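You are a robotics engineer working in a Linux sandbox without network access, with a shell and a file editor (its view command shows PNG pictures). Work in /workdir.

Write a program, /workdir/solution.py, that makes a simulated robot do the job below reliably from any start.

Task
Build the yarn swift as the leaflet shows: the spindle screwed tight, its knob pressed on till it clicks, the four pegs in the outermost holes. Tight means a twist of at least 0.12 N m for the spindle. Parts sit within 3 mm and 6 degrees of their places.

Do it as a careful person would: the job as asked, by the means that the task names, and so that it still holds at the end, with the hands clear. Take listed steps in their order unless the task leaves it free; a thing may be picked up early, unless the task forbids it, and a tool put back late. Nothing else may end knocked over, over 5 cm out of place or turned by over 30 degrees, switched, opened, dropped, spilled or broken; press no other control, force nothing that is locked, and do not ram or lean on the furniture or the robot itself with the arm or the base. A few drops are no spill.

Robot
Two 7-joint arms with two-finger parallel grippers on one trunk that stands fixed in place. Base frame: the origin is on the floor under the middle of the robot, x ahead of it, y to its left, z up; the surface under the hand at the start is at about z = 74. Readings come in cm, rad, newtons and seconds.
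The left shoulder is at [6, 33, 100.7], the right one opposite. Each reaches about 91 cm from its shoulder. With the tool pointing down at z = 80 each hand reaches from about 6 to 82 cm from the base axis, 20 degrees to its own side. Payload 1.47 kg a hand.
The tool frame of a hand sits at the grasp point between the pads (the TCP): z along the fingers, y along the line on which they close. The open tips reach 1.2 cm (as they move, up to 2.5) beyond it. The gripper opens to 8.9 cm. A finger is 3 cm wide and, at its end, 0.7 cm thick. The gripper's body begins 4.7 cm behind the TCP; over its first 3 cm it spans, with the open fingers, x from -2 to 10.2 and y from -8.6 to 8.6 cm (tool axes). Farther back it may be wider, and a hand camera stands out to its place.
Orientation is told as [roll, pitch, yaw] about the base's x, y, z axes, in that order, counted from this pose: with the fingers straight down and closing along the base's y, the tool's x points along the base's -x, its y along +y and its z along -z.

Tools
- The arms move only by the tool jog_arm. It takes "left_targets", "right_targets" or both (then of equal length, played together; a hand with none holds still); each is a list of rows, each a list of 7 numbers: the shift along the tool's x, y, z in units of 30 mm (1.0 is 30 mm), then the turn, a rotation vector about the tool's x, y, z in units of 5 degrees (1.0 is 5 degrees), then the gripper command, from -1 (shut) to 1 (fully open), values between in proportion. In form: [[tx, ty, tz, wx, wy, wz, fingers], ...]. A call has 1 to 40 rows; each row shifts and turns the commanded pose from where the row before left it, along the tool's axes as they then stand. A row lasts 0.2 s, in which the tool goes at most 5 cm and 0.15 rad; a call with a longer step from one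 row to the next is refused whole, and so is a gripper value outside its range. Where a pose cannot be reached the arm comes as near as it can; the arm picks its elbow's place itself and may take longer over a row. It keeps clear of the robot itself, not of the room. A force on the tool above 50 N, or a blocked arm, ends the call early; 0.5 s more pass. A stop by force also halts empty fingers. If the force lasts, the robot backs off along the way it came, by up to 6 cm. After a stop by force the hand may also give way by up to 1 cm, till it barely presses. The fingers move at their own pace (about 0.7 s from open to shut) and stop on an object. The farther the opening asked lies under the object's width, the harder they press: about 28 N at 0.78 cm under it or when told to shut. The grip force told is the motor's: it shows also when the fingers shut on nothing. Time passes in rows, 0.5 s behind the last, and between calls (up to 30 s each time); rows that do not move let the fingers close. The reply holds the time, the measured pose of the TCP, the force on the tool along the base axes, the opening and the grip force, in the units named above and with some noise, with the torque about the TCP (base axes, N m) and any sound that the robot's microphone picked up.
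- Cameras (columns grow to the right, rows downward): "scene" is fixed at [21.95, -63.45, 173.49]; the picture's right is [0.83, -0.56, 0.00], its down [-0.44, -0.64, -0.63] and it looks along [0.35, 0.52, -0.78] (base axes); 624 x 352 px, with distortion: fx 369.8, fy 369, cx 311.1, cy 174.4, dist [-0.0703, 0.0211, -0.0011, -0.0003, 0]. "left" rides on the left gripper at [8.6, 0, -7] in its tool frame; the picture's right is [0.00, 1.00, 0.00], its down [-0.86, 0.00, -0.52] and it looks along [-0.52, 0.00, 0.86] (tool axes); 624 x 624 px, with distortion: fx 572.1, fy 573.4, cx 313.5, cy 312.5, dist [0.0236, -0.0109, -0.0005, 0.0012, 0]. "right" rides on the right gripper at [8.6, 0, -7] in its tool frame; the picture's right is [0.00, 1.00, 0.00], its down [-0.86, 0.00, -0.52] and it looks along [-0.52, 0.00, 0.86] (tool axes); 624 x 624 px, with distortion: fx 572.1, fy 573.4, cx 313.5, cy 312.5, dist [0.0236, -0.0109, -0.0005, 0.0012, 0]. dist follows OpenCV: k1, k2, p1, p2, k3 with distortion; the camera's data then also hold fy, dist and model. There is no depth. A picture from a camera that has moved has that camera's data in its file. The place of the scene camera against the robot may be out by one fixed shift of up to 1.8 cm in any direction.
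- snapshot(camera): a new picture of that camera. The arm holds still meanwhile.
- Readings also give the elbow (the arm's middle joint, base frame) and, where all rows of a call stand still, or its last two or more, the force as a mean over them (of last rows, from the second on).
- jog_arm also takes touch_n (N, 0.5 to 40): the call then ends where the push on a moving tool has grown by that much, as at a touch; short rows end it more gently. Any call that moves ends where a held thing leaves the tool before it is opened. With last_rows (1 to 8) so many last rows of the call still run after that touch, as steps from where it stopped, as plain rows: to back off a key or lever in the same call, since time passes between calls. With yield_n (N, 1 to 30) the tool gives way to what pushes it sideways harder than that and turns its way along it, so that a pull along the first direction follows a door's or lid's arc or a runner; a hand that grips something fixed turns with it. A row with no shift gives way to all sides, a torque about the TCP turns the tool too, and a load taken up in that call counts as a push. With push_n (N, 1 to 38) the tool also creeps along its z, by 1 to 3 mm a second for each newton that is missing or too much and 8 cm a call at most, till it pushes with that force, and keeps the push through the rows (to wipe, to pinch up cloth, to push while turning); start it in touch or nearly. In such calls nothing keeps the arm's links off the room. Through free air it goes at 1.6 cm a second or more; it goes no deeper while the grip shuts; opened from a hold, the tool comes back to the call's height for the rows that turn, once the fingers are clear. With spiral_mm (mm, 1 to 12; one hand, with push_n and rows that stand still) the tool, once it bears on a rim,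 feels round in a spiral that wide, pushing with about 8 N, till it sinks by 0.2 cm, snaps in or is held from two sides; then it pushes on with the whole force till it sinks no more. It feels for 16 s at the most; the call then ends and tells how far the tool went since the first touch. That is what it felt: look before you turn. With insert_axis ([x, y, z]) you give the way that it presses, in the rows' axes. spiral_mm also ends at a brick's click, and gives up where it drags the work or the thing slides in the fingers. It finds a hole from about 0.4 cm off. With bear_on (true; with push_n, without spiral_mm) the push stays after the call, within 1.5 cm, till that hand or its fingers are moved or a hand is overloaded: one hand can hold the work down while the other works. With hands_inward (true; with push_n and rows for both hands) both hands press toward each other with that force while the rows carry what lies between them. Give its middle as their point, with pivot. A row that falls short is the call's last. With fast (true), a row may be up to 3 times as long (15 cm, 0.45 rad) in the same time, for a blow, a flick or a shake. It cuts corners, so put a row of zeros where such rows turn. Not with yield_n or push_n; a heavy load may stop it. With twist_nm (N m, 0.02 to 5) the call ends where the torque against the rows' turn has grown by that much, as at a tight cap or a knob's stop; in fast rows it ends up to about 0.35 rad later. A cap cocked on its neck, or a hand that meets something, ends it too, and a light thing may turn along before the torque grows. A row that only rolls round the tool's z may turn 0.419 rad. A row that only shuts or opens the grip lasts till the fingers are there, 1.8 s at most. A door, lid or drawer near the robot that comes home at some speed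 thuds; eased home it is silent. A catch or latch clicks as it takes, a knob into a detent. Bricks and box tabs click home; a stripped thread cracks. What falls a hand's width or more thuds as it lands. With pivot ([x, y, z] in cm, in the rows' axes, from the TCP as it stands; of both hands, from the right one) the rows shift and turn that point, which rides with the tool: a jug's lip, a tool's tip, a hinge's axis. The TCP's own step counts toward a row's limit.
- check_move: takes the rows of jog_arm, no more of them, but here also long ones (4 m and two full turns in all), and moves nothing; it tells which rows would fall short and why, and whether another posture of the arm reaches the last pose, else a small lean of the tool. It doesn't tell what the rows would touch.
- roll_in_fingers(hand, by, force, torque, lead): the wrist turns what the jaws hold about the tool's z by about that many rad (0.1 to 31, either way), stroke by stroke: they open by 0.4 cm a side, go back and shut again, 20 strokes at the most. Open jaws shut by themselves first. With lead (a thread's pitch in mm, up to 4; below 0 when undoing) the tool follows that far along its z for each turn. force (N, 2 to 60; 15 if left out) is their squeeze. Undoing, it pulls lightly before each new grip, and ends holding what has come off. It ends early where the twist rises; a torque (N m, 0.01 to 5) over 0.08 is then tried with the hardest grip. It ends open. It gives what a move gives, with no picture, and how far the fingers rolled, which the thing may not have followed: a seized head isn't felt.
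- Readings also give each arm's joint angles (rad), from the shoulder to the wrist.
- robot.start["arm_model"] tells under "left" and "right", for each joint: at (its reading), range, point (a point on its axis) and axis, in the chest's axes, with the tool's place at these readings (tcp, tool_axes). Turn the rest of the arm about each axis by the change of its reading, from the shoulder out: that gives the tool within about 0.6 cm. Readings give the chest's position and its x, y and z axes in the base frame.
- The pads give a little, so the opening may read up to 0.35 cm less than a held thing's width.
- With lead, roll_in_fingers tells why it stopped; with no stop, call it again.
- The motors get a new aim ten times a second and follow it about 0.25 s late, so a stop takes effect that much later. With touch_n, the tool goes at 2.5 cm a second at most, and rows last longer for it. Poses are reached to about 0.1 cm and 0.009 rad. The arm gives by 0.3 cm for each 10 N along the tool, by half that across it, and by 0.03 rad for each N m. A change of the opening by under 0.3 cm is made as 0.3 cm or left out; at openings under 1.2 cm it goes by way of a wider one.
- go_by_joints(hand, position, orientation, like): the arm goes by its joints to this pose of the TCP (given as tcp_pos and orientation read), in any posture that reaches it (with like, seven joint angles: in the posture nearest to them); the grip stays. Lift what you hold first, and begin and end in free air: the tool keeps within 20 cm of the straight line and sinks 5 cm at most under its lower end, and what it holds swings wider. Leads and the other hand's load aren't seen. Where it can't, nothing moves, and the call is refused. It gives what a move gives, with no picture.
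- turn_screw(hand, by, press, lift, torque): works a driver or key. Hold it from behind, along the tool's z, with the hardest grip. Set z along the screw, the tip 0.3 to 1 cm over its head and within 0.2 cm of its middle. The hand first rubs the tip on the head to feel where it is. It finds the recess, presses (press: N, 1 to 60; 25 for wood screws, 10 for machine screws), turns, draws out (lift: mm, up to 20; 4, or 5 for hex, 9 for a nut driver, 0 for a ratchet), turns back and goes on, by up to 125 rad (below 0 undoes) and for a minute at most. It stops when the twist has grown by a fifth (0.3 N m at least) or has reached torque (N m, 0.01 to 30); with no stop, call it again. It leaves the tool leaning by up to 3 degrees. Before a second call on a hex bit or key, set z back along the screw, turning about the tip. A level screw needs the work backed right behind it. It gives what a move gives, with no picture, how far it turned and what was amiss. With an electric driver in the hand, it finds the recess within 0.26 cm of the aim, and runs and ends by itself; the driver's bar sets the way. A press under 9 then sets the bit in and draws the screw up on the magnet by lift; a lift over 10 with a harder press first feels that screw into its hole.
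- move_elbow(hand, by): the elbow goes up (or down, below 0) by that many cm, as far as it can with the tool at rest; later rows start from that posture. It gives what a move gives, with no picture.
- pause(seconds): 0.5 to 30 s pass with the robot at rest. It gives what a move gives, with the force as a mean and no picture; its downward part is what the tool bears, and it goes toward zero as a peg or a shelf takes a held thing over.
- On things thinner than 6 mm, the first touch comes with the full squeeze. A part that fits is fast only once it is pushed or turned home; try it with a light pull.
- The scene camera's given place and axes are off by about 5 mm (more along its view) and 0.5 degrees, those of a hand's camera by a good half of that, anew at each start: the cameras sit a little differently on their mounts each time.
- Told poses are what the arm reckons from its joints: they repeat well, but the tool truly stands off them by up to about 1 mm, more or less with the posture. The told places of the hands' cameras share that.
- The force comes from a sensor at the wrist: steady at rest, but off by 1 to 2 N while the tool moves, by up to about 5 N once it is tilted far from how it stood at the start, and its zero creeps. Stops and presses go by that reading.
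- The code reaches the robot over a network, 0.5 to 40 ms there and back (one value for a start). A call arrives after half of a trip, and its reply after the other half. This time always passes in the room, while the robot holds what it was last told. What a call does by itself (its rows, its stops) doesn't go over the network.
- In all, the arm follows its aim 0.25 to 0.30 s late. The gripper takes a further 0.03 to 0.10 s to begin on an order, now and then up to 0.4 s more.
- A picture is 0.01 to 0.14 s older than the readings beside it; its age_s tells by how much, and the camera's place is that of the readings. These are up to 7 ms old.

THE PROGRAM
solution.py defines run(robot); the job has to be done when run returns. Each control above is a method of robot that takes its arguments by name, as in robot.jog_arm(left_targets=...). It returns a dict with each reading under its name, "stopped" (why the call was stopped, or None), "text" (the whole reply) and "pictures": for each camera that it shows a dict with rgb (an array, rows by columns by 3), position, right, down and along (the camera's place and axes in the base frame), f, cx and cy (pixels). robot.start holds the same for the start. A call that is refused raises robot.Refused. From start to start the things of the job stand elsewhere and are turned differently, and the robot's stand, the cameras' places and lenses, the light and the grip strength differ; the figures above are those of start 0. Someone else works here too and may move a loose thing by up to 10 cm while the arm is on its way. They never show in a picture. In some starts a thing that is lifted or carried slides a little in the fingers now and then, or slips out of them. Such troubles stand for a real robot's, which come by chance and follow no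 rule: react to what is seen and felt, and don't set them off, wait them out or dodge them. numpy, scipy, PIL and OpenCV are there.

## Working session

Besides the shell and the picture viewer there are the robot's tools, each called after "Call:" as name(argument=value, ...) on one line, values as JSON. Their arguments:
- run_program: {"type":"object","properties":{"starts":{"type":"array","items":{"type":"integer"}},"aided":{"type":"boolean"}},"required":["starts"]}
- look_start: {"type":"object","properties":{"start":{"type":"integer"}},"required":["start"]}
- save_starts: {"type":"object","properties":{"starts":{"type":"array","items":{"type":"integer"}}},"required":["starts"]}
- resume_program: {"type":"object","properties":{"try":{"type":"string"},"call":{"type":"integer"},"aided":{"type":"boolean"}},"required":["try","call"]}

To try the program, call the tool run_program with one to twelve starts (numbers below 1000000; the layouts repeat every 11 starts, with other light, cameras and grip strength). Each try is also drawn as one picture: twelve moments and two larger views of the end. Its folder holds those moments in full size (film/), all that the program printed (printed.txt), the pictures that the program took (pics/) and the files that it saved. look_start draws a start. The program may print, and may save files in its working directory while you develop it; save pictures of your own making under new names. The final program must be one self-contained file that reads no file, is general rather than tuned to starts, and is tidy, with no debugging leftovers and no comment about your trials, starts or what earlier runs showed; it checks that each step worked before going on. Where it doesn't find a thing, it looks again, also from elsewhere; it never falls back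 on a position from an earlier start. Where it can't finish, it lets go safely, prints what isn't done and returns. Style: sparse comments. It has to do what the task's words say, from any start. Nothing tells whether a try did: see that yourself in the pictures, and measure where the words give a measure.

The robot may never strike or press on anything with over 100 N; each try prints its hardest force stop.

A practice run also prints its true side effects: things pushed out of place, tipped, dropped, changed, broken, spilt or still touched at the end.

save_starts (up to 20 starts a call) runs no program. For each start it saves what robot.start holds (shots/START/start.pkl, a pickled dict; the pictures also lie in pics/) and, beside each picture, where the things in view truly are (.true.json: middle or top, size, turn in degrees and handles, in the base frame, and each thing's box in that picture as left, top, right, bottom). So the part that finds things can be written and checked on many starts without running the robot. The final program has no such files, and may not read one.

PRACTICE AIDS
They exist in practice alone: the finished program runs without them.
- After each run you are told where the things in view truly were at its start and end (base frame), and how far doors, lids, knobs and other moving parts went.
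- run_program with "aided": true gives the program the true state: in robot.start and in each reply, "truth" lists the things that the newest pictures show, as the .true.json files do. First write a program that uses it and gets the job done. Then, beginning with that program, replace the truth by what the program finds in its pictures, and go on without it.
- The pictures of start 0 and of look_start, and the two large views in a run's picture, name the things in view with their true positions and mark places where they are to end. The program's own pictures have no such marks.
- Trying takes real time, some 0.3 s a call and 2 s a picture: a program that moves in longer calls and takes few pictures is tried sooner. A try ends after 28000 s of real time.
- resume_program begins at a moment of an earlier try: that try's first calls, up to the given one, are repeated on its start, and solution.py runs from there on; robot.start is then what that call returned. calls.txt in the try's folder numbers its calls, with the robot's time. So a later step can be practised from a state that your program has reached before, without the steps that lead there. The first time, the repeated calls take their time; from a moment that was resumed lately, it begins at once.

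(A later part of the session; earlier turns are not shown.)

```bash
cd /workdir; cat src/d_arm.py src/g_plan.py
```

```text
# ---------------------------------------------------------------- arms

class Chain:
    """The kinematics of one arm, for many postures at once."""

    def __init__(self, model, chest):
        self.at = np.array(model["at"])
        self.low, self.high = np.array(model["range"]).T + [[0.12], [-0.12]]
        self.low[3] = 0.72
        self.points, self.axes = chest(model["point"]), unit(np.array(model["axis"])) @ chest.R.T
        self.tool = chest @ Pose(model["tcp"], turn(turn_of(np.array(model["tool_axes"]).T)))
        self.cross = np.array([np.cross(np.eye(3), axis) for axis in self.axes])
        self.shoulder = self.points[1]

    def forward(self, q):
        R, shift, points, axes = np.tile(np.eye(3), (len(q), 1, 1)), 0, [], []
        for change, point, axis, cross in zip((q - self.at).T[..., None, None], self.points, self.axes, self.cross):
            points.append(R @ point + shift)
            axes.append(R @ axis)
            R = R @ (np.eye(3) + np.sin(change) * cross + (1 - np.cos(change)) * (cross @ cross))
            shift = points[-1] - R @ point
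        return R @ self.tool.p + shift, R @ self.tool.R, np.stack(points, 1), np.stack(axes, 1)

    def rough(self, p, R):
        """The wrist's place from the shoulder and the last joint's angle, roughly, with the elbow up."""
        z = R[..., 2]
        back = p - 24.7 * z - self.shoulder
        outward = unit(back * [1, 1, 0]) + 0.2 * Z
        outward = unit(outward - z * np.sum(outward * z, -1, keepdims=True))
        return back - 7.6 * outward, np.arctan2(-np.sum(outward * R[..., 1], -1), np.sum(outward * R[..., 0], -1))

    def solve(self, p, R, seed=None):
        """Elbow-up joint angles for tool poses, and by how much they miss (cm)."""
        wrist, roll = self.rough(p, R)
        q = np.tile([0, 0.6, 0, 1.4, 0, 1.0, 0] if seed is None else seed, (len(p), 1))
        if seed is None:
            q[:, 0], q[:, 6] = np.arctan2(wrist[:, 1], wrist[:, 0]) * np.sign(self.axes[0, 2]), roll * self.roll_sign
        ease = np.array([1, 1, 0.3, 1, 1, 1, 1])
        for _ in range(24):
            q = np.clip(q, self.low, self.high)
            at, frame, points, axes = self.forward(q)
            error = np.hstack([(p - at) / 30, np.cross(frame, R, axis=1).sum(2) / 2])
            J = np.concatenate([np.cross(axes, at[:, None] - points) / 30, axes], 2) * ease[:, None]
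            step = ease * (J @ np.linalg.solve(J.transpose(0, 2, 1) @ J + 0.002 * np.eye(6), error[..., None]))[..., 0]
            q = q + step / np.maximum(1, np.abs(step).max(1, keepdims=True) / 0.4)
        return np.clip(q, self.low, self.high), 30 * norm(error) + 30 * (np.sum(frame * R, (1, 2)) < 2)

    @property
    def roll_sign(self):
        return np.sign(self.axes[6] @ self.tool.axis)

    def link_balls(self, q):
        """The centres of balls of LINK_RADIUS that cover the wrist and the forearm."""
        points = self.forward(q)[2]
        return np.stack([points[:, 5] + share * (points[:, 3] - points[:, 5]) for share in (0, 0.25, 0.5, 1)], 1)


class Arm:
    def __init__(self, cell, name):
        self.cell, self.name, self.side = cell, name, 1 if name == "left" else -1
        start = cell.reading
        chest = Pose(start["chest position"], turn(turn_of(np.array(start["chest axes"]).T)))
        self.chain = Chain(start["arm_model"][name], chest)
        self.opening, self.mount, self.tint = OPEN, CAMERA, np.ones(3)
        self.held = self.hold = None
        self.span, self.offset, self.balked = 0.0, np.zeros(3), []

    def read(self, key):
        return np.array(self.cell.reading[f"{self.name}_{key}"], float)

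    @property
    def pose(self):
        """The tool's pose, corrected by the offset that the last close pictures showed."""
        axes = Rotation.from_euler("xyz", self.read("orientation")).as_matrix() @ TOOL_DOWN
        return Pose(self.read("tcp_pos") + self.offset, axes)

    @property
    def width(self):
        return round(float(np.clip(self.read("width"), 0, OPEN)), 1)

    def call(self, control, **arguments):
        try:
            self.cell.reading = getattr(self.cell.robot, control)(**arguments)
        except self.cell.robot.Refused as refusal:
            raise Trouble(f"the robot refused {control}: {refusal}") from None
        self.cell.heard += self.cell.reading["text"].partition("heard:")[2]
        if self.held:
            self.held.pose = self.pose @ self.hold
        return self.cell.reading["stopped"]

    def rows(self, path, still=0):
        grip = float(np.clip(2 * self.opening / OPEN - 1, -1, 1))
        steps = [a.inv() @ b for a, b in zip([self.pose] + path, path)] + [Pose()] * still
        return [[*map(float, step.p / 3), *map(float, turn_of(step.R) / (5 * DEG)), grip] for step in steps]

    def follow(self, path, still=0, **options):
        """Runs through the poses; returns why it stopped early, if it did."""
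        rows = self.rows(path, still)
        for i in range(0, len(rows), 40):
            stopped = self.call("jog_arm", **{f"{self.name}_targets": rows[i:i + 40]}, **options)
            if self.held and self.width < 0.55 * self.span:
                thing, self.held = self.held, None
                self.cell.lose(thing)
                raise Trouble(f"the {thing.kind} left the fingers")
            if stopped:
                return stopped
            aim = path[min(i + 39, len(path) - 1)] if path else self.pose
            if "push_n" not in options and self.pose.gap(aim) @ np.array([1, 10]) > 1.6:
                return f"the {self.name} arm fell short of its way"
        return None

    def run(self, path, still=0):
        stopped = self.follow(path, still)
        if stopped:
            raise Trouble(stopped)

    def feel(self, goal, force=4.0, step=0.4):
        """Goes straight to the goal; returns whether a touch ended the way."""
        return bool(self.follow(line(self.pose, goal, step, 0.04), touch_n=force))

    def settle(self, goal, within=0.04):
        for _ in range(4):
            if self.pose.gap(goal) @ np.array([1, 3]) < within + 0.015:
                break
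            self.run(line(self.pose, goal, 1.5), still=2)

    def fingers(self, opening):
        self.opening = opening
        return self.follow([], still=2)

    def balls(self, width=None):
        balls = hand_balls(self.width if width is None else width)
        if self.held:
            own = self.held.shape.balls
            balls = np.concatenate([balls, np.c_[self.hold(own[:, :3]), own[:, 3]]])
        return balls

    def room(self, path, things, width=None, cap=2.0):
        balls = self.balls(width)
        return clearance(placed(balls, *stack(path)), balls[:, 3], things, cap)

    def reaches(self, p, R, things=()):
        q, miss = self.chain.solve(p, R)
        for pose in self.balked:
            miss[(norm(p - pose.p) < 5) & (np.sum(R * pose.R, (1, 2)) > 2.9)] = np.inf
        return (miss < 0.1) & (clearance(self.chain.link_balls(q), LINK_RADIUS, things) > 0)

    def corner(self, pose, height, things, width):
        """How far to back out of a pose before going straight up: that place, and the room on this way."""
        wanted, ways = min(self.room([pose], things, width)[0] - 0.15, 1.5), []
        for back in 0, 2.5, 5, 10:
            corner = pose.back(back)
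            path = line(pose, corner) + line(corner, corner.moved(Z * max(height - corner.p[2], 0)))
            ways.append((corner, min(self.room(path, things, width).min(), wanted)))
            if ways[-1][1] >= wanted:
                break
        return max(ways, key=lambda way: way[1])

    def way(self, goal, things, width):
        """A free way to the goal, or None: up as far as needed, across by the joints, and down."""
        start, chain = self.pose, self.chain
        wanted = np.minimum(self.room([start, goal], things, width) - 0.15, 1.5)
        direct = line(start, goal, 1.0)
        if start.gap(goal) @ np.array([1, 30]) < 20 and self.reaches(*stack(direct)).all():
            if self.room(direct, things, width).min() > wanted.min():
                return line(start, goal, 2.5)
        now, balls = self.read("joint angles"), self.balls(width)
        lowest = min(start.p[2], goal.p[2]) + 1
        if norm((goal.p - start.p)[:2]) > 15:
            lowest = max(lowest, ABOVE_PEGS + max(np.max(balls[:, 3] - balls[:, :3] @ pose.R[2]) for pose in (start, goal)))
        (out, room_out), (into, room_into) = (self.corner(pose, lowest, things, width) for pose in (start, goal))
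        for height in np.arange(lowest, 119, 2.5) if room_into >= min(wanted[1], 0.2) else ():
            up, down = (pose.moved(Z * max(height - pose.p[2], 0)) for pose in (out, into))
            a = chain.solve(*stack([up]), seed=now)[0][0]
            b = chain.solve(*stack([down]), seed=chain.solve(*stack([goal]))[0][0])[0][0]
            q = a + np.linspace(0, 1, int(np.abs(b - a).max() / 0.02) + 2)[:, None] * (b - a)
            across = [Pose(p, R) for p, R in zip(*chain.forward(q)[:2])]
            legs = (line(out, across[0]), room_out - 0.15), (across, 1.5), (line(across[-1], into), room_into - 0.15)
            if (all(self.room(leg, things, width).min() > room for leg, room in legs)
                    and clearance(chain.link_balls(q), LINK_RADIUS, things).min() > 0):
                corners = [start, out, across[0]], [across[-1], into, goal]
                rise, fall = ([pose for a, b in zip(three, three[1:]) if sum(a.gap(b)) > 0 for pose in line(a, b, 2.0)]
                              for three in corners)
                return rise + thin(across, 2.5 if self.held else 3.5) + fall
        return None

    def travel(self, goal, opening=None):
        """Goes to a pose in free air and comes to rest there."""
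        self.cell.make_way_for(self)
        self.glide(goal, opening)

    def glide(self, goal, opening=None):
        things = [thing for thing in self.cell.things if thing is not self.held]
        if opening is not None and not self.held:
            if self.room([self.pose], things, round(opening, 1))[0] > 0.5:
                self.opening = opening
        width = self.width if self.held else round(max(self.opening, self.width), 1)
        path = self.way(goal, things, width)
        stopped = self.follow(path, still=3) if path else f"there is no free way for the {self.name} hand"
        if stopped:
            self.balked.append(goal)
            self.feel(self.pose.moved(Z * max(102 - self.pose.p[2], 0)), 10, 2.0)
            if self.pose.p[2] > 97 and not self.held:
                self.jump(self.rest)
            raise Trouble(stopped)
        if opening is not None and abs(opening - self.opening) > 0.05 and not self.held:
            self.fingers(opening)
        elbow = self.chain.forward(self.chain.solve(*stack([goal]))[0])[2][0, 3]
        if norm(self.read("elbow") - elbow) > 8 and self.read("elbow")[2] < elbow[2] - 1:
            self.call("move_elbow", hand=self.name, by=float(elbow[2] - self.read("elbow")[2]))
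            self.run(line(self.pose, goal), still=3)

    def jump(self, goal):
        """Goes by the joints into the elbow-up posture at a pose high above the table."""
        self.call("go_by_joints", hand=self.name, position=goal.p.tolist(),
                  orientation=Rotation.from_matrix(goal.R @ TOOL_DOWN).as_euler("xyz").tolist(),
                  like=self.chain.solve(*stack([goal]))[0][0].tolist())

    @property
    def rest(self):
        return Pose([50, 58 * self.side, 103], tool_axes(np.pi + 0.5 * self.side))

    def picture(self):
        return self.cell.robot.snapshot(camera=self.name)["pictures"][self.name], float(self.read("width"))

    def view(self, picture=None):
        return View(*(picture or self.picture()), self.mount, self.tint)

    def trust(self, view):
        self.offset = view.pose.p - view.tool(self.mount.p)


def tool_axes(yaw, lean=0.0):
    return turn(Z * yaw) @ turn(Y * lean) @ TOOL_DOWN


def thin(path, step):
    """As few of the poses as make rows of the given pace."""
    kept = [path[0]]
    for pose, following in zip(path[1:], path[2:]):
        distance, twist = kept[-1].gap(following)
        if distance > step or twist > 0.04 * step:
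            kept.append(pose)
    return kept[1:] + path[-1:]


# ---------------------------------------------------------------- grips and routes

HOVER, SPARE, HOP, FAIR = 4.5, 0.9, 2.5, 5.0
# Where on the pads a part is held: offset across the fingers, distance from their tips, and cost.
PADS = [(0, 1.3, 0), (0, 0.7, 0.3), (0.8, 0.6, 0.8), (-0.8, 0.6, 0.8), (1.0, 0.45, 1.5), (-1.0, 0.45, 1.5)]
RING_PADS = [(0, 0.3, 0), (0.9, 0.15, 0.8), (-0.9, 0.15, 0.8), (1.1, 0.05, 1.4), (-1.1, 0.05, 1.4)]
BAR_PADS = [(0, 0.72, 0), (0, 0.45, 0.4), (0, 0.15, 1.0)]
SLIGHT, STEEP, ACROSS = (0, 10, 20, 30), (0, 15, 30, 45), (30, 40, 50, 60, 75, 90, 110, 130)
# For each part: (x, z) of the contact, width there, the tool's angles to the part's axis, pads, and cost.
HOLDS = {
    "cross foot": [((x, 0.9), 3.6, SLIGHT, BAR_PADS, 0.5 * (abs(x) - 3.8)) for x in (-7, -3.8, 3.8, 7)],
    "blue arm": [((x, 0.9), 3.0, SLIGHT, BAR_PADS, 0.7 * (abs(x) - 3.5)) for x in (-7, -3.5, 3.5, 7)],
    "washer": [((0, 0.42), 4.1, SLIGHT + (45, 60), RING_PADS, 0)],
    "hub disc": [((0, 0.42), 3.4, SLIGHT + (45, 60), RING_PADS, 0)],
    "spindle": [((0, 5.6), 1.4, (0, 15) + ACROSS, PADS, 0), ((0, 2.6), 3.0, ACROSS, PADS, 0.6)],
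    "knob": [((0, 0.9), 2.7, range(0, 180, 15), PADS[1:4], -0.3)],
    "peg": [((0, 8.6), 2.0, STEEP, PADS[:2], 0), ((0, 4.7), 1.3, ACROSS, PADS, 0), ((0, 6.0), 1.3, ACROSS, PADS[:2], 0.2),
            ((0, 8.6), 2.0, ACROSS[3:], PADS[1:], 2.5), ((0, 1.7), 2.4, ACROSS[2:], PADS[1:], 2.5)],
    "crank pin": [((0, 4.6), 0.8, (0, 15) + ACROSS, PADS, 0), ((0, 4.0), 0.8, ACROSS, RING_PADS[:3], 1.5),
                  ((0, 1.8), 1.8, ACROSS, PADS[1:], 2)],
    "crank grip": [((0, 2.0), 2.1, STEEP + (60, 75, 90), PADS, 0)],
}
HOLDS["white arm"] = HOLDS["blue arm"]


class Grips:
    """Ways to hold a part: the tool's poses in the part's frame, with their widths and costs."""

    def __init__(self, poses, widths, costs):
        self.poses, self.widths, self.costs = poses, np.array(widths), np.array(costs, float)
        self.sideways = np.abs(stack(poses)[1][:, 2, 2]) < 0.8


@functools.lru_cache(None)
def grips_of(kind):
    found = []
    for (x, z), width, angles, pads, cost in HOLDS[kind]:
        balls = hand_balls(round(width + SPARE, 1))
        tilts = sorted({side * a * DEG for a in angles for side in (-1, 1)})
        for tilt, (offset, depth, pad_cost) in itertools.product(tilts, pads):
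            for R in [tool_axes(0, tilt)] + [tool_axes(np.pi, tilt)] * (not SHAPES[kind].round):
                tool = Pose([x, 0, z] - R @ [offset, 0, finger_reach(width) - depth], R)
                centres = np.concatenate([tool.back(distance)(balls[:, :3]) for distance in (0, 1, 2, 3)])
                if (SHAPES[kind].distance(centres) - np.tile(balls[:, 3], 4)).min() > 0.25:
                    found.append((tool, width, cost + pad_cost))
    return Grips(*zip(*found))


def equivalents(kind, pose):
    """The poses in which a part fills the same room; those of a round part begin with its y level."""
    if not SHAPES[kind].round:
        return [pose] if kind == "white arm" else [pose, pose @ level([0, 0, 0], np.pi)]
    across = np.cross(Z, pose.axis) if norm(pose.axis[:2]) > 0.12 else np.cross(pose.axis, X)
    first = Pose(pose.p, np.c_[np.cross(unit(across), pose.axis), unit(across), pose.axis])
    ends = [first]
    if kind in ("washer", "hub disc", "crank grip"):
        ends.append(first.turned(turn(np.pi * unit(across)), first(SHAPES[kind].middle)))
    return [end @ level([0, 0, 0], spin) for end in ends for spin in np.arange(24) * np.pi / 12]


def strain(arm, p, R):
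    """How hard tool poses are for the arm, by its reach, its last joint and the other arm's base."""
    wrist, roll = arm.chain.rough(p, R)
    far, roll = norm(wrist), np.abs(roll)
    apart = norm((p - 25 * R[..., 2] - arm.chain.shoulder * [1, -1, 1])[..., :2])
    cost = sum((np.maximum(excess, 0) / scale) ** 2
               for excess, scale in ((far - 58, 5), (36 - far, 6), (roll - 2, 0.5), (30 - apart, 6)))
    return np.where((far < 63.5) & (roll < 2.5) & (apart > 22), cost + 0.06 * roll ** 2, np.inf)


def way_out(entry, slide=np.zeros(3)):
    """The shifts through which a gripped part is taken away: just off the ground, along the slide, and up."""
    along = [0.45 * Z + share * slide for share in np.linspace(0, 1, int(np.ceil(norm(slide) / 1.5)) + 1)]
    return np.array(along + [slide + up * Z for up in np.arange(1.5, max(entry + 3, 6.5), 1.5)])


def slides(thing, things):
    """Level shifts, shortest first, after which the part can be lifted clear of the arms above it."""
    points = np.maximum(thing.pose(thing.shape.points[spaced(len(thing.shape.points), 300)]), [-np.inf, -np.inf, TABLE + 0.1])
    others = [other for other in things if other is not thing]
    above = [other for other in others if "arm" in other.kind and other.pose.p[2] > max(thing.middle[2], BOARD_TOP + 3)]
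    ways = [heading(i * np.pi / 6) for i in range(12)]
    for length in (0, 1.5, 3, 4.5, 7, 10):
        for way in list(ways) if length else [X]:
            gaps = clearance(points + way_out(0, length * way)[:, None], 0, above)
            if gaps.min() > 0.4 and not length:
                yield np.zeros(3)
            elif gaps.min() > 0.4 and clearance(points + way_out(0, length * way)[1:, None], 0, others).min() > 0.1:
                ways = [other for other in ways if other is not way or length < 4]
                yield length * way


def crowding(p, R, width, shifts, things, ease):
    """A cost for how close the hand comes to things on its ways in and out; infinite where it would touch."""
    shut, wide = hand_balls(round(width, 1)), hand_balls(round(width + SPARE, 1))
    steps = [(shut, 0, 0 * Z), (wide, 0, 0 * Z), (wide, 0, 0.45 * Z)]
    steps += [(wide, back, 0.2 * Z) for back in (1.5, 3, HOVER)] + [(shut, 0, shift) for shift in shifts]
    cost, live = np.zeros(len(p)), np.arange(len(p))
    for balls, back, shift in steps:
        if len(live):
            centres = placed(balls, p[live] - back * R[live, :, 2] + shift, R[live])
            gap = clearance(centres, balls[:, 3] + 0.4 * (balls[:, 3] > 1) - ease, things, 0.6)
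            tight = np.where(gap < 0.14, np.inf, 12 * (0.6 - gap) ** 2) if shift[2] else np.where(gap < 0.04, np.inf, 0)
            cost[live] = np.maximum(cost[live], tight)
            live = live[np.isfinite(cost[live])]
    return cost


def efforts(arms, p, R, widths, shifts, things, ease=0.0):
    """For each arm, the cost of working at each of the tool poses."""
    lean, slant = np.arccos(np.clip(-R[:, 2, 2], -1, 1)), np.abs(R[:, 2, 1])
    posture = np.where((lean < 75 * DEG) & (slant < 0.72), (lean / 0.9) ** 2 + 5 * slant ** 2, np.inf)
    costs = np.array([posture + np.maximum(strain(arm, p, R), strain(arm, p - HOVER * R[..., 2], R)) for arm in arms])
    for width in np.unique(widths):
        live = np.flatnonzero(np.isfinite(costs.min(0)) & (widths == width))
        costs[:, live] += crowding(p[live], R[live], width, shifts, things, ease)
    return costs


class Stances:
    """For each arm and grip, the best tool pose that holds a part at a pose, and its cost."""

    def __init__(self, arms, thing, grips, pose, entry, things, favour=None, ease=0.0, slide=np.zeros(3)):
        things = [other for other in things if other is not thing]
        (frame_p, frame_R), (grip_p, grip_R) = stack(equivalents(thing.kind, pose)), stack(grips.poses)
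        p, R = placed(grip_p, frame_p, frame_R).reshape(-1, 3), (frame_R[:, None] @ grip_R).reshape(-1, 3, 3)
        costs = efforts(arms, p, R, np.tile(grips.widths, len(frame_p)), way_out(entry, slide), things, ease)
        for arm, cost in zip(arms, costs):
            if favour:
                cost += favour(arm, p, R)
            table = cost.reshape(len(frame_p), -1)
            table[np.argsort(np.argsort(table, 0), 0) > 2] = np.inf
            live = np.flatnonzero(np.isfinite(cost))
            if len(live):
                cost[live[~arm.reaches(p[live], R[live], things)]] = np.inf
        costs = costs.reshape(len(arms), len(frame_p), -1)
        self.costs, self.best = costs.min(1), costs.argmin(1) * len(grip_p) + np.arange(len(grip_p))
        self.p, self.R = p, R

    def tool(self, arm, grip):
        return Pose(self.p[self.best[arm, grip]], self.R[self.best[arm, grip]])


def pickup(arms, thing, things, favour=None):
    """The least cost of picking a part up, the stances, and the slide that they are made for."""
    options = []
    for slide in itertools.islice(slides(thing, things), 10):
        here = Stances(arms, thing, grips_of(thing.kind), thing.pose, thing.entry, things, favour, slide=slide)
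        options.append(((here.costs + grips_of(thing.kind).costs).min() + 0.2 * norm(slide), here, slide))
        if options[-1][0] < FAIR:
            break
    return min(options, key=lambda option: option[0], default=(np.inf, None, None))


def nudges(arms, thing, things):
    """Ways (cost, arm, tool's pose, slide) to shove a part into the open with the shut fingertips."""
    shape, others = thing.shape, [other for other in things if other is not thing]
    points, tips = thing.pose(shape.points[spaced(len(shape.points), 200)]), hand_balls(0.0)
    tips, floor, lengths = tips[tips[:, 2] > 0], points[:, 2].min(), np.r_[0:7:0.5, 7:32:1.5]
    anchors = np.unique((thing.pose(shape.middle * np.array([[0.3], [1], [1.7]])) * [1, 1, 0]).round(), axis=0)
    frames = np.array([turn(Z * yaw * DEG) @ turn(Y * lean * DEG) @ TOOL_DOWN @ turn(Z * roll * DEG) for yaw in range(0, 360, 15)
                       for lean in (0, 20, 40, 55) for roll in range(0, 360 if lean else 1, 90)])
    ends = placed(tips, np.zeros((len(frames), 3)), frames)
    lowest = ends[..., 2] - tips[:, 3] < (ends[..., 2] - tips[:, 3]).min(1, keepdims=True) + 0.1
    nose = np.sum((ends - tips[:, 3:] * Z) * lowest[..., None], 1) / lowest.sum(1)[:, None]
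    for way in (heading(i * np.pi / 6) for i in range(12)):
        shifts = lengths[:, None] * way
        gaps = clearance(points + 0.2 * Z + shifts[:, None], 0, others)
        free = np.cumprod(gaps > min(gaps[0], 0.15) - 0.15 - 0.02 * lengths) * on_table(thing.middle + shifts, 4)
        if free.sum() < 4:
            continue
        room = np.array([np.mean(clearance((points + shift)[:, None] + 4 * Z, 0, others[1:], 5)) for shift in shifts])
        end = np.argmax(free * (room + np.minimum(lengths, 3) - 0.05 * lengths))
        slide = shifts[end]
        after = min(pickup(arms, thing.at(thing.pose.moved(slide)), others)[0], 14) - room[end]
        for retreat, cost in (-way, 0), (unit(Z - way), 1), (unit(Z - 0.3 * way), 2.5), (unit(Z + 0.3 * way), 3.5):
            p = ((anchors + (floor + 0.3) * Z)[:, None] - nose).reshape(-1, 3)
            R = np.tile(frames, (len(anchors), 1, 1))
            for _ in range(25):
                gaps = (shape.distance(thing.pose.local(placed(tips, p, R))) - tips[:, 3]).min(1)
                p = p + (np.maximum(0.1 - gaps, 0.1) * (gaps < 0.05))[:, None] * retreat
            costs = efforts(arms, p, R, np.zeros(len(p)), way_out(0, slide), others) + np.where(gaps < 0.3, 0, np.inf)
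            for arm, row in zip(arms, costs):
                best = np.argsort(row)[:8]
                reached = arm.reaches(p[best], R[best], others) & arm.reaches(p[best] + slide, R[best], others)
                for i in best[np.isfinite(row[best]) & reached][:1]:
                    yield after + cost + row[i], arm, Pose(p[i] - 0.35 * retreat[2] * Z, R[i]), slide


class Station:
    """A place for a part on a support; entry is how far the part goes into it or onto it."""

    def __init__(self, support, local, entry=0.0, cost=0.0, rocks=False):
        self.support, self.local, self.entry, self.cost, self.rocks = support, local, entry, cost, rocks

    @property
    def pose(self):
        return self.support.pose @ self.local

    @property
    def mouth(self):
        return self.pose.p + self.entry * Z


def footprint_gap(thing, other):
    """The distance between two things as seen from above."""
    hulls = [cv2.convexHull(np.float32(t.pose(t.shape.points)[:, :2])) for t in (thing, other)]
    return min(-cv2.pointPolygonTest(hull, point.tolist(), True) for hull, points in (hulls, hulls[::-1])
               for point in np.linspace(points[:, 0], np.roll(points[:, 0], 1, 0), 12).reshape(-1, 2))


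def waypoints(thing, things):
    """Stations, clear of the swift, where a part may wait or be gripped anew."""
    kind, shape, board = thing.kind, thing.shape, things[0]
    others = [other for other in things[1:] if other is not thing]
    holes = [(other, Pose([x, 0, top])) for other in others if not other.shape.round
             for x, radius, _, top in other.shape.bores if radius == 0.54 and ("rack" in other.kind or abs(x) == 9.5)]
    holes = [(rack, mouth) for rack, mouth in holes if not overlap(Thing("knob", rack.pose @ mouth.moved(0.3 * Z)), others, 0)]
    headings = [turn(Z * yaw) for yaw in np.arange(8) * np.pi / 4]
    stations, rests = [], [(turn(Z * np.pi / 2), 8, 0.0)]
    if kind in ("peg", "crank pin", "spindle"):
        depth = 2.0 if kind == "spindle" else 1.5
        stations = [Station(rack, mouth.moved(-depth * Z), depth) for rack, mouth in holes if "rack" in rack.kind]
        rests = [(R @ turn(Y * RESTS[kind][1] * DEG), 2, 1.0) for R in headings]
    elif kind == "crank grip":
        rests += [(R @ turn(Y * 90 * DEG), 1, 1.0) for R in headings[:4]]
    elif kind == "knob":
        holes.sort(key=lambda hole: (hole[0].pose @ hole[1]).p[0])
        cradles = [R @ turn(Y * tilt * DEG) for R in headings for tilt in (80, 105)]
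        stations = [Station(rack, mouth @ Pose(1.29 * Z - R @ KNOB_CENTRE, R)) for rack, mouth in holes[:3] for R in cradles]
    if kind in ("knob", "washer", "hub disc"):
        rests += [(R @ turn(Y * 25 * DEG), 1, 0.5) for R in headings]
    for R, count, cost in rests:
        offset = R @ shape.middle * [1, 1, 0] + (shape.points @ R[2]).min() * Z
        spots = [Station(board, Pose([x, y, 0] - offset, R), cost=cost + extra)
                 for y in (0, -8, 8, -16, 16, -26, 26) for x, extra in ((-22.5, 0), (-27, 0.7))]
        free = (spot for spot in spots if all(footprint_gap(thing.at(spot.pose), other) > 3 for other in others))
        stations += itertools.islice(free, count)
    return stations


class Route:
    """The cheapest way of a part to one of its goals, by way of other stations if need be."""

    def __init__(self, arms, thing, goals, things, direct=False):
        self.arms, self.thing, self.goals, self.things, self.grips = arms, thing, goals, things, grips_of(thing.kind)
        self.stations, self.tables, self.widened = [], [], direct
        self.add(goals)

    def add(self, stations):
        self.stations += stations
        self.tables += [Stances(self.arms, self.thing, self.grips, station.pose, station.entry, self.things).costs
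                        for station in stations]
        hops = np.array([self.hops(table, station.pose).min((1, 2)) for station, table in zip(self.stations, self.tables)])
        self.onward = np.where(np.arange(len(hops)) < len(self.goals), 0.0, np.inf)
        for _ in range(3):
            self.onward = np.minimum(self.onward, HOP + (hops + self.onward).min(1))

    def hops(self, table, pose):
        """The cost of carrying the part from the pose to each station, for each arm and grip."""
        extras = np.array([station.cost + 2 * FAIR * station.rocks * self.grips.sideways for station in self.stations])
        costs = table + self.grips.costs + self.tables + extras[:, None]
        if self.thing.kind == "knob" and pose.axis[2] < 0.89:
            costs[[station.entry > 0 for station in self.stations]] = np.inf
        return costs

    def first_move(self, favour=None):
        """The arm, the tool's pose, the grip's index and the station for the next move, or None."""
        thing, self.cost = self.thing, np.inf
        cost, here, self.slide = pickup(self.arms, thing, self.things, favour)
        if not np.isfinite(cost):
            return None
        totals = self.hops(here.costs, thing.pose) + self.onward[:, None, None]
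        if totals.min() > FAIR and not self.widened:
            self.widened = True
            self.add(waypoints(thing, self.things))
            totals = self.hops(here.costs, thing.pose) + self.onward[:, None, None]
        station, arm, grip = np.unravel_index(np.argmin(totals), totals.shape)
        self.cost = totals.min()
        return (self.arms[arm], here.tool(arm, grip), grip, self.stations[station]) if np.isfinite(self.cost) else None
```

```bash
cd /workdir; cat src/h_cell.py
```

```text
# ---------------------------------------------------------------- keeping track

PARTS = ["foot", "blue arm", "white arm", "cross foot", "peg", "peg", "peg", "peg", "washer", "hub disc", "knob",
         "crank grip", "spindle", "crank pin"]
SHIFT = [0.2, 0.2, 0.1, 1e-4, 1e-4, 1e-4]
IN_HAND = [0.05, 0.03, 0.05, 0.015, 0.03, 0.015]
IN_HOLE = [0.1, 0.1, 0.1, 0.04, 0.04, 0.02]


def overlook(arm, x, y, swivel=0.0, distance=42):
    R = tool_axes(np.pi + swivel * arm.side, (25 if x > 50 else 10) * DEG)
    return Pose([x, y, BOARD_TOP] - R @ CAMERA([0, 0, distance]), R)


def overlooks(arm, swivel=0.0, distance=42):
    """Poses from which the arm's camera covers its half of the table."""
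    spots = (70, 50), (70, 28), (70, 6), (45, 6), (45, 28), (45, 50)
    return [overlook(arm, x, y * arm.side, swivel, distance) for x, y in spots]


def showing(views, thing, others):
    """The views that show enough of the thing to judge it."""
    return [view for view in views if len(view.outline(thing, others)[0]) >
            min(150, 0.5 * len(thing.shape.contour(thing.pose.local(view.pose.p))[0]))]


def sweep(things, views, turns, about, shifts, others=()):
    """The best score and motion of the things as one body, among all these turns about a point and shifts."""
    trials = []
    for R in turns:
        motion = Pose().turned(R, about)
        moved = [thing.at(motion @ thing.pose) for thing in things]
        scores = merit(sum(evidence(thing, shifts, view, moved + list(others)) for thing in moved for view in views))
        trials.append((scores.max(), motion.moved(shifts[np.argmax(scores)])))
    return max(trials, key=lambda trial: trial[0])


def move(things, motion):
    for thing in things:
        thing.pose = motion @ thing.pose


class Cell:
    """The two arms and what is known of the things on the table."""

    def __init__(self, robot):
        self.robot, self.reading, self.heard = robot, robot.start, ""
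        self.arms = [Arm(self, name) for name in ("left", "right")]
        self.parts = [Thing(kind, Pose([*TABLE_MIDDLE, TABLE])) for kind in PARTS]
        self.things, self.lost, self.refuted = [], list(self.parts), []
        self.foot = self.parts[0]
        self.base, self.rotor = [self.foot], []

    @property
    def free(self):
        """The parts that lie about."""
        taken = self.base + self.rotor + [arm.held for arm in self.arms]
        return [thing for thing in self.things if thing.loose and thing not in taken]

    def but(self, *things):
        return [thing for thing in self.things if thing not in things]

    @property
    def nearest_arm(self):
        return min(self.arms, key=lambda arm: norm(self.foot.pose.p - arm.chain.shoulder))

    def make_way_for(self, arm):
        for other in self.arms:
            if other is not arm and other.pose.gap(other.rest)[0] > 5:
                other.glide(other.rest)

    def lose(self, thing):
        self.things.remove(thing)
        self.lost.append(thing)
        if thing in self.rotor:
            self.rotor.remove(thing)

    def refute(self, thing):
        self.refuted.append(thing.at(thing.pose))
        self.lose(thing)

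    def survey(self):
        for arm in self.arms:
            arm.jump(arm.rest)
        views = []
        for arm in self.arms:
            pictures = []
            for pose in overlooks(arm):
                arm.travel(pose, OPEN)
                pictures.append(arm.picture())
                if len(pictures) == 1:
                    fingers = [arm.view(pictures[0])]
                    for opening in 6.6, 4.4, 2.2:
                        arm.fingers(opening)
                        fingers.append(arm.view())
                    arm.mount = camera_mount(fingers)
            arm.tint = white_balance([arm.view(picture) for picture in pictures])
            views += [arm.view(picture) for picture in pictures]
        self.things += find_board(views)
        register(views, self.things)
        self.seek(views, SURE)
        self.search(views)

    def seek(self, views, least):
        """Takes the lost parts back among the known things as far as the pictures show them."""
        for thing in list(self.lost):
            if thing.station and thing.station.entry and self.on_station(thing, views) > least:
                self.lost.remove(thing)
                self.things.append(thing)
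        for kind in sorted({thing.kind for thing in self.lost}, key=PARTS.index):
            wanted = [thing for thing in self.lost if thing.kind == kind]
            for found in find(kind, views, self.things, len(wanted), least, self.refuted):
                thing = min(wanted, key=lambda thing: norm(thing.middle - found.middle))
                thing.pose, thing.entry, thing.station = found.pose, 0.0, None
                wanted.remove(thing)
                self.lost.remove(thing)
                self.things.append(thing)

    def search(self, views=()):
        """Looks for the lost parts, first around their last places, then all over the table and from other sides."""
        views = list(views)
        for swivel, distance in [(0.0, 42)][len(views):] + [(0.7, 36), (-0.7, 39)]:
            spots = [(arm, pose) for arm in self.arms for pose in overlooks(arm, swivel, distance)
                     if self.lost and arm.reaches(*stack([pose]), self.things)[0] and arm.room([pose], self.things)[0] > 1]
            spots.sort(key=lambda spot: norm(spot[1](CAMERA([0, 0, distance])) - self.lost[0].middle))
            for batch in spots[:3], spots[3:]:
                if not self.lost:
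                    return
                for arm, pose in sorted(batch, key=lambda spot: spot[0].name):
                    arm.travel(pose, OPEN)
                    views.append(arm.view())
                    register(views[-1:], self.things)
                self.follow_swift(views[-len(batch):])
                self.review(views[-len(batch):])
                self.seek(views, SURE)
            self.seek(views, LIKELY)
        if self.lost:
            raise Stuck(f"the {self.lost[0].kind} is nowhere to be seen")

    def on_station(self, thing, views):
        """Fits a part to the pictures on the way into its station; returns how well they agree."""
        station, others, trials = thing.station, self.but(thing), []
        heights = np.arange(0, station.entry + 0.3, 0.1)[:, None] * Z
        turns = [turn(Z * yaw * DEG) for yaw in (np.arange(-90, 90, 1.5) if thing.kind == "blue arm" else [0])]
        for shifts in None, heights, (heights[:, None] + grid(X, Y, 0.45, 0.15)).reshape(-1, 3):
            trial = thing.at(station.pose)
            if trials:
                move([trial], sweep([trial], views, turns, station.pose.p, shifts, others)[1])
            fit([trial], views, IN_HOLE, (8, 5, 3), others)
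            trials.append((agreement(trial, views, others), 0.08 * bool(trials), trial.pose))
            if trials[-1][0] > SURE:
                break
        quality, _, pose = max(trials, key=lambda trial: trial[0] - trial[1])
        if quality > LIKELY:
            thing.pose, thing.entry = pose, max(station.mouth[2] - pose.p[2], 0.01)
        return quality

    def follow_swift(self, views):
        """Brings the base, which may slide, and the rotor, which turns on it, up to date; False if they are gone."""
        def refit():
            fit(group, shaded, [play, play, 0.08, 1e-4, 1e-4, 0.05], (14, 9, 6, 4, 3), self.things, Pose(self.foot.pose.p))
            sums = sum(close_evidence(thing, shaded, self.things) for thing in group[:2])
            return merit(sums) if sums[1] > 70 and sums[3] > 15 else 1.0

        for group, play in (self.base, 0.3), (self.rotor, 0.05):
            if self.foot in self.things and group:
                hub, before, shaded = self.foot.pose.p, group[0].pose, [view.shaded() for view in views]
                quality = refit()
                if quality < 0.4:
                    span, shifts = (45, grid(X, Y, 11, 0.35)) if group is self.base else (90, np.zeros((1, 3)))
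                    turns = [turn(Z * yaw * DEG) for yaw in np.arange(-span, span + 1, 1.5)]
                    score, motion = sweep(group[:2], shaded, turns, hub, shifts, self.base if group is self.rotor else ())
                    fitted = group[0].pose
                    move(group, motion)
                    swept = refit() if score > LIKELY else 0.0
                    if swept < max(quality + 0.15, 0.45):
                        move(group, (fitted if quality > 0.2 else before) @ group[0].pose.inv())
                        if quality < 0.2:
                            return False
                # The base cannot rise, nor the rotor leave its hub: what looks like that is the arm's error.
                error = (before.p - group[0].pose.p) * (Z if group is self.base else 1)
                move(group + views, Pose(error))
                if group is self.base:
                    move(self.rotor, Pose(self.foot.pose.p - hub))
        return True

    def review(self, views, focus=None):
        """Checks the loose parts in view against the pictures; those that are not where they were count as lost."""
        for thing in self.free + self.rotor[2:]:
            steep = [view for view in views if view.commands(thing.middle)]
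            seeing = views if thing is focus else showing(steep, thing, self.things)
            if seeing and (thing is focus or agreement(thing, seeing, self.things) < 0.4):
                before, refit = thing.pose, shifted if thing.kind == "knob" else settled
                quality = self.on_station(thing, seeing) if thing.entry else refit(thing, seeing, self.things)
                if quality < (0.4 if thing is focus else LIKELY):
                    thing.pose = before
                    self.refute(thing)

    def check_hold(self, arm, view):
        """Corrects how the part sits in the fingers by the picture, and blanks the part out of it."""
        pads, expected = view.tool @ Pose([0, 0, finger_reach(arm.span) - 0.7]), arm.held.at(view.tool @ arm.hold)
        views, sight, trials = [view.shaded().baring(expected)], unit(pads.p - view.pose.p), []
        # A slide along the line of sight hardly shows, so only slides across it, down, or out of the fingers are tried.
        ways = np.array([np.cross(pads.R[:, 1], sight), pads.axis, Z - pads.R[:, 1] * pads.R[2, 1]])
        slides = (ways * np.arange(-1.2, 1.21, 0.06)[:, None, None]).reshape(-1, 3)
        least = close_evidence(expected, views)[1]
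        for doubt, axis, most in (0.0, X, 0), (0.1, X, 0), (0.18, X, 7), (0.24, Y, 20):
            trial = expected.at(expected.pose)
            if doubt:
                turns = [turn(pads.R @ axis * tilt * DEG) for tilt in range(-most, most + 1, 2)]
                move([trial], sweep([trial], views, turns, pads.p, slides)[1])
            fit([trial], views, IN_HAND, (8, 5, 3), frame=pads)
            sums, slide = close_evidence(trial, views), (trial.pose @ expected.pose.inv())(pads.p) - pads.p
            trials.append((merit(np.maximum(sums, [0, 0.85 * least, 0, 0])) - doubt - 0.3 * abs(slide @ sight), trial))
            if trials[-1][0] > 0.65 or doubt and trial.kind == "knob":
                break
        thing = max(trials, key=lambda pair: pair[0])[1]
        arm.hold = view.tool.inv() @ thing.pose
        view.open = view.open * (1 - cv2.dilate(view.silhouettes([thing]), disc(4)))

    def correct(self, arm, views, things, reaches, window=None):
        """Shifts the views, and the arm's reckoning with them, so that the things lie where they are known to."""
        copies = [thing.at(thing.pose) for thing in things]
        point = arm.pose.p if window is None else window
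        parts = [(view if window is None else view.around(window, 3.0)).shaded() for view in views]
        move(views, fit(copies, parts, SHIFT, reaches, copies + self.but(arm.held, *things), Pose(point)).inv())
        arm.trust(views[-1])

    def beside(self, arm, hover, opening):
        """A pose for a second picture: to one side of the hover pose, and higher than a standing peg."""
        things, poses = self.but(arm.held), []
        balls = arm.balls(None if arm.held else round(opening, 1))
        for side, up in itertools.product((8, -8, 5, -5), (0, 3)):
            pose = hover.back(2).moved(side * hover.R[:, 1])
            while (pose(balls[:, :3])[:, 2] - balls[:, 3]).min() < ABOVE_PEGS:
                pose = pose.back(0.5).moved(0.15 * Z)
            poses.append(pose.back(up))
        p, R = stack(poses)
        costs = strain(arm, p, R) + np.repeat([0, 0, 1.5, 1.5], 2) + np.tile([0, 0.7], 4) + 0.01 * norm(p - arm.pose.p)
        costs[(clearance(placed(balls, p, R), balls[:, 3], things) < 1.2) | ~arm.reaches(p, R, things)] = np.inf
        return poses[np.argmin(costs)] if np.isfinite(costs.min()) else hover.back(3)

    def look(self, arm, poses, opening=None):
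        """Takes pictures from the poses and squares the arm's reckoning with the things that lie still."""
        views = []
        for pose in poses:
            arm.travel(pose, opening)
            views.append(arm.view())
            if arm.held:
                self.check_hold(arm, views[-1])
        self.correct(arm, views, self.but(arm.held, *self.base, *self.rotor), (10, 6, 4, 3))
        return views

    def overview(self, arm):
        """Pictures of the whole swift from above."""
        x, y, _ = self.foot.pose.p
        views = self.look(arm, [overlook(arm, x + 3, y + side * arm.side) for side in (8, -6)])
        if not self.follow_swift(views):
            raise Trouble("the swift is not to be seen")
        return views

    def inspect(self, arm, poses, opening=None, focus=None):
        """Takes close pictures and brings the things up to date with them."""
        views = self.look(arm, poses, opening)
        if not self.follow_swift(views):
            self.overview(arm)
            raise Moved("the swift has moved")
        arm.trust(views[-1])
        self.review([view.shaded() for view in views], focus)
        self.seek(views, SURE)
        return views

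    def examine(self, knob):
        """Looks at the knob from three sides to tell which way it faces."""
        options = []
        for lean, arm in itertools.product((0, 15 * DEG, 30 * DEG), self.arms):
            outward = knob.middle - arm.chain.shoulder
            frames = [tool_axes(np.arctan2(outward[1], outward[0]) + np.pi, lean) @ turn(Z * roll) for roll in (-2, 0, 2)]
            poses = [Pose(knob.middle - R @ CAMERA([0, 0, 26]), R) for R in frames]
            p, R = stack(poses)
            good = np.isfinite(strain(arm, p, R)) & arm.reaches(p, R, self.things) & (arm.room(poses, self.things, OPEN) > 1)
            options.append((good.sum() - lean - 0.01 * norm(outward), arm, list(itertools.compress(poses, good))))
        _, arm, poses = max(options, key=lambda option: option[0])
        views = [self.inspect(arm, [pose], OPEN)[0].shaded() for pose in poses]
        if views and knob in self.things:
            self.review(views, knob)
        if views and knob in self.things:
            knob.pose = knob_facing(knob, views, self.but(knob))
```

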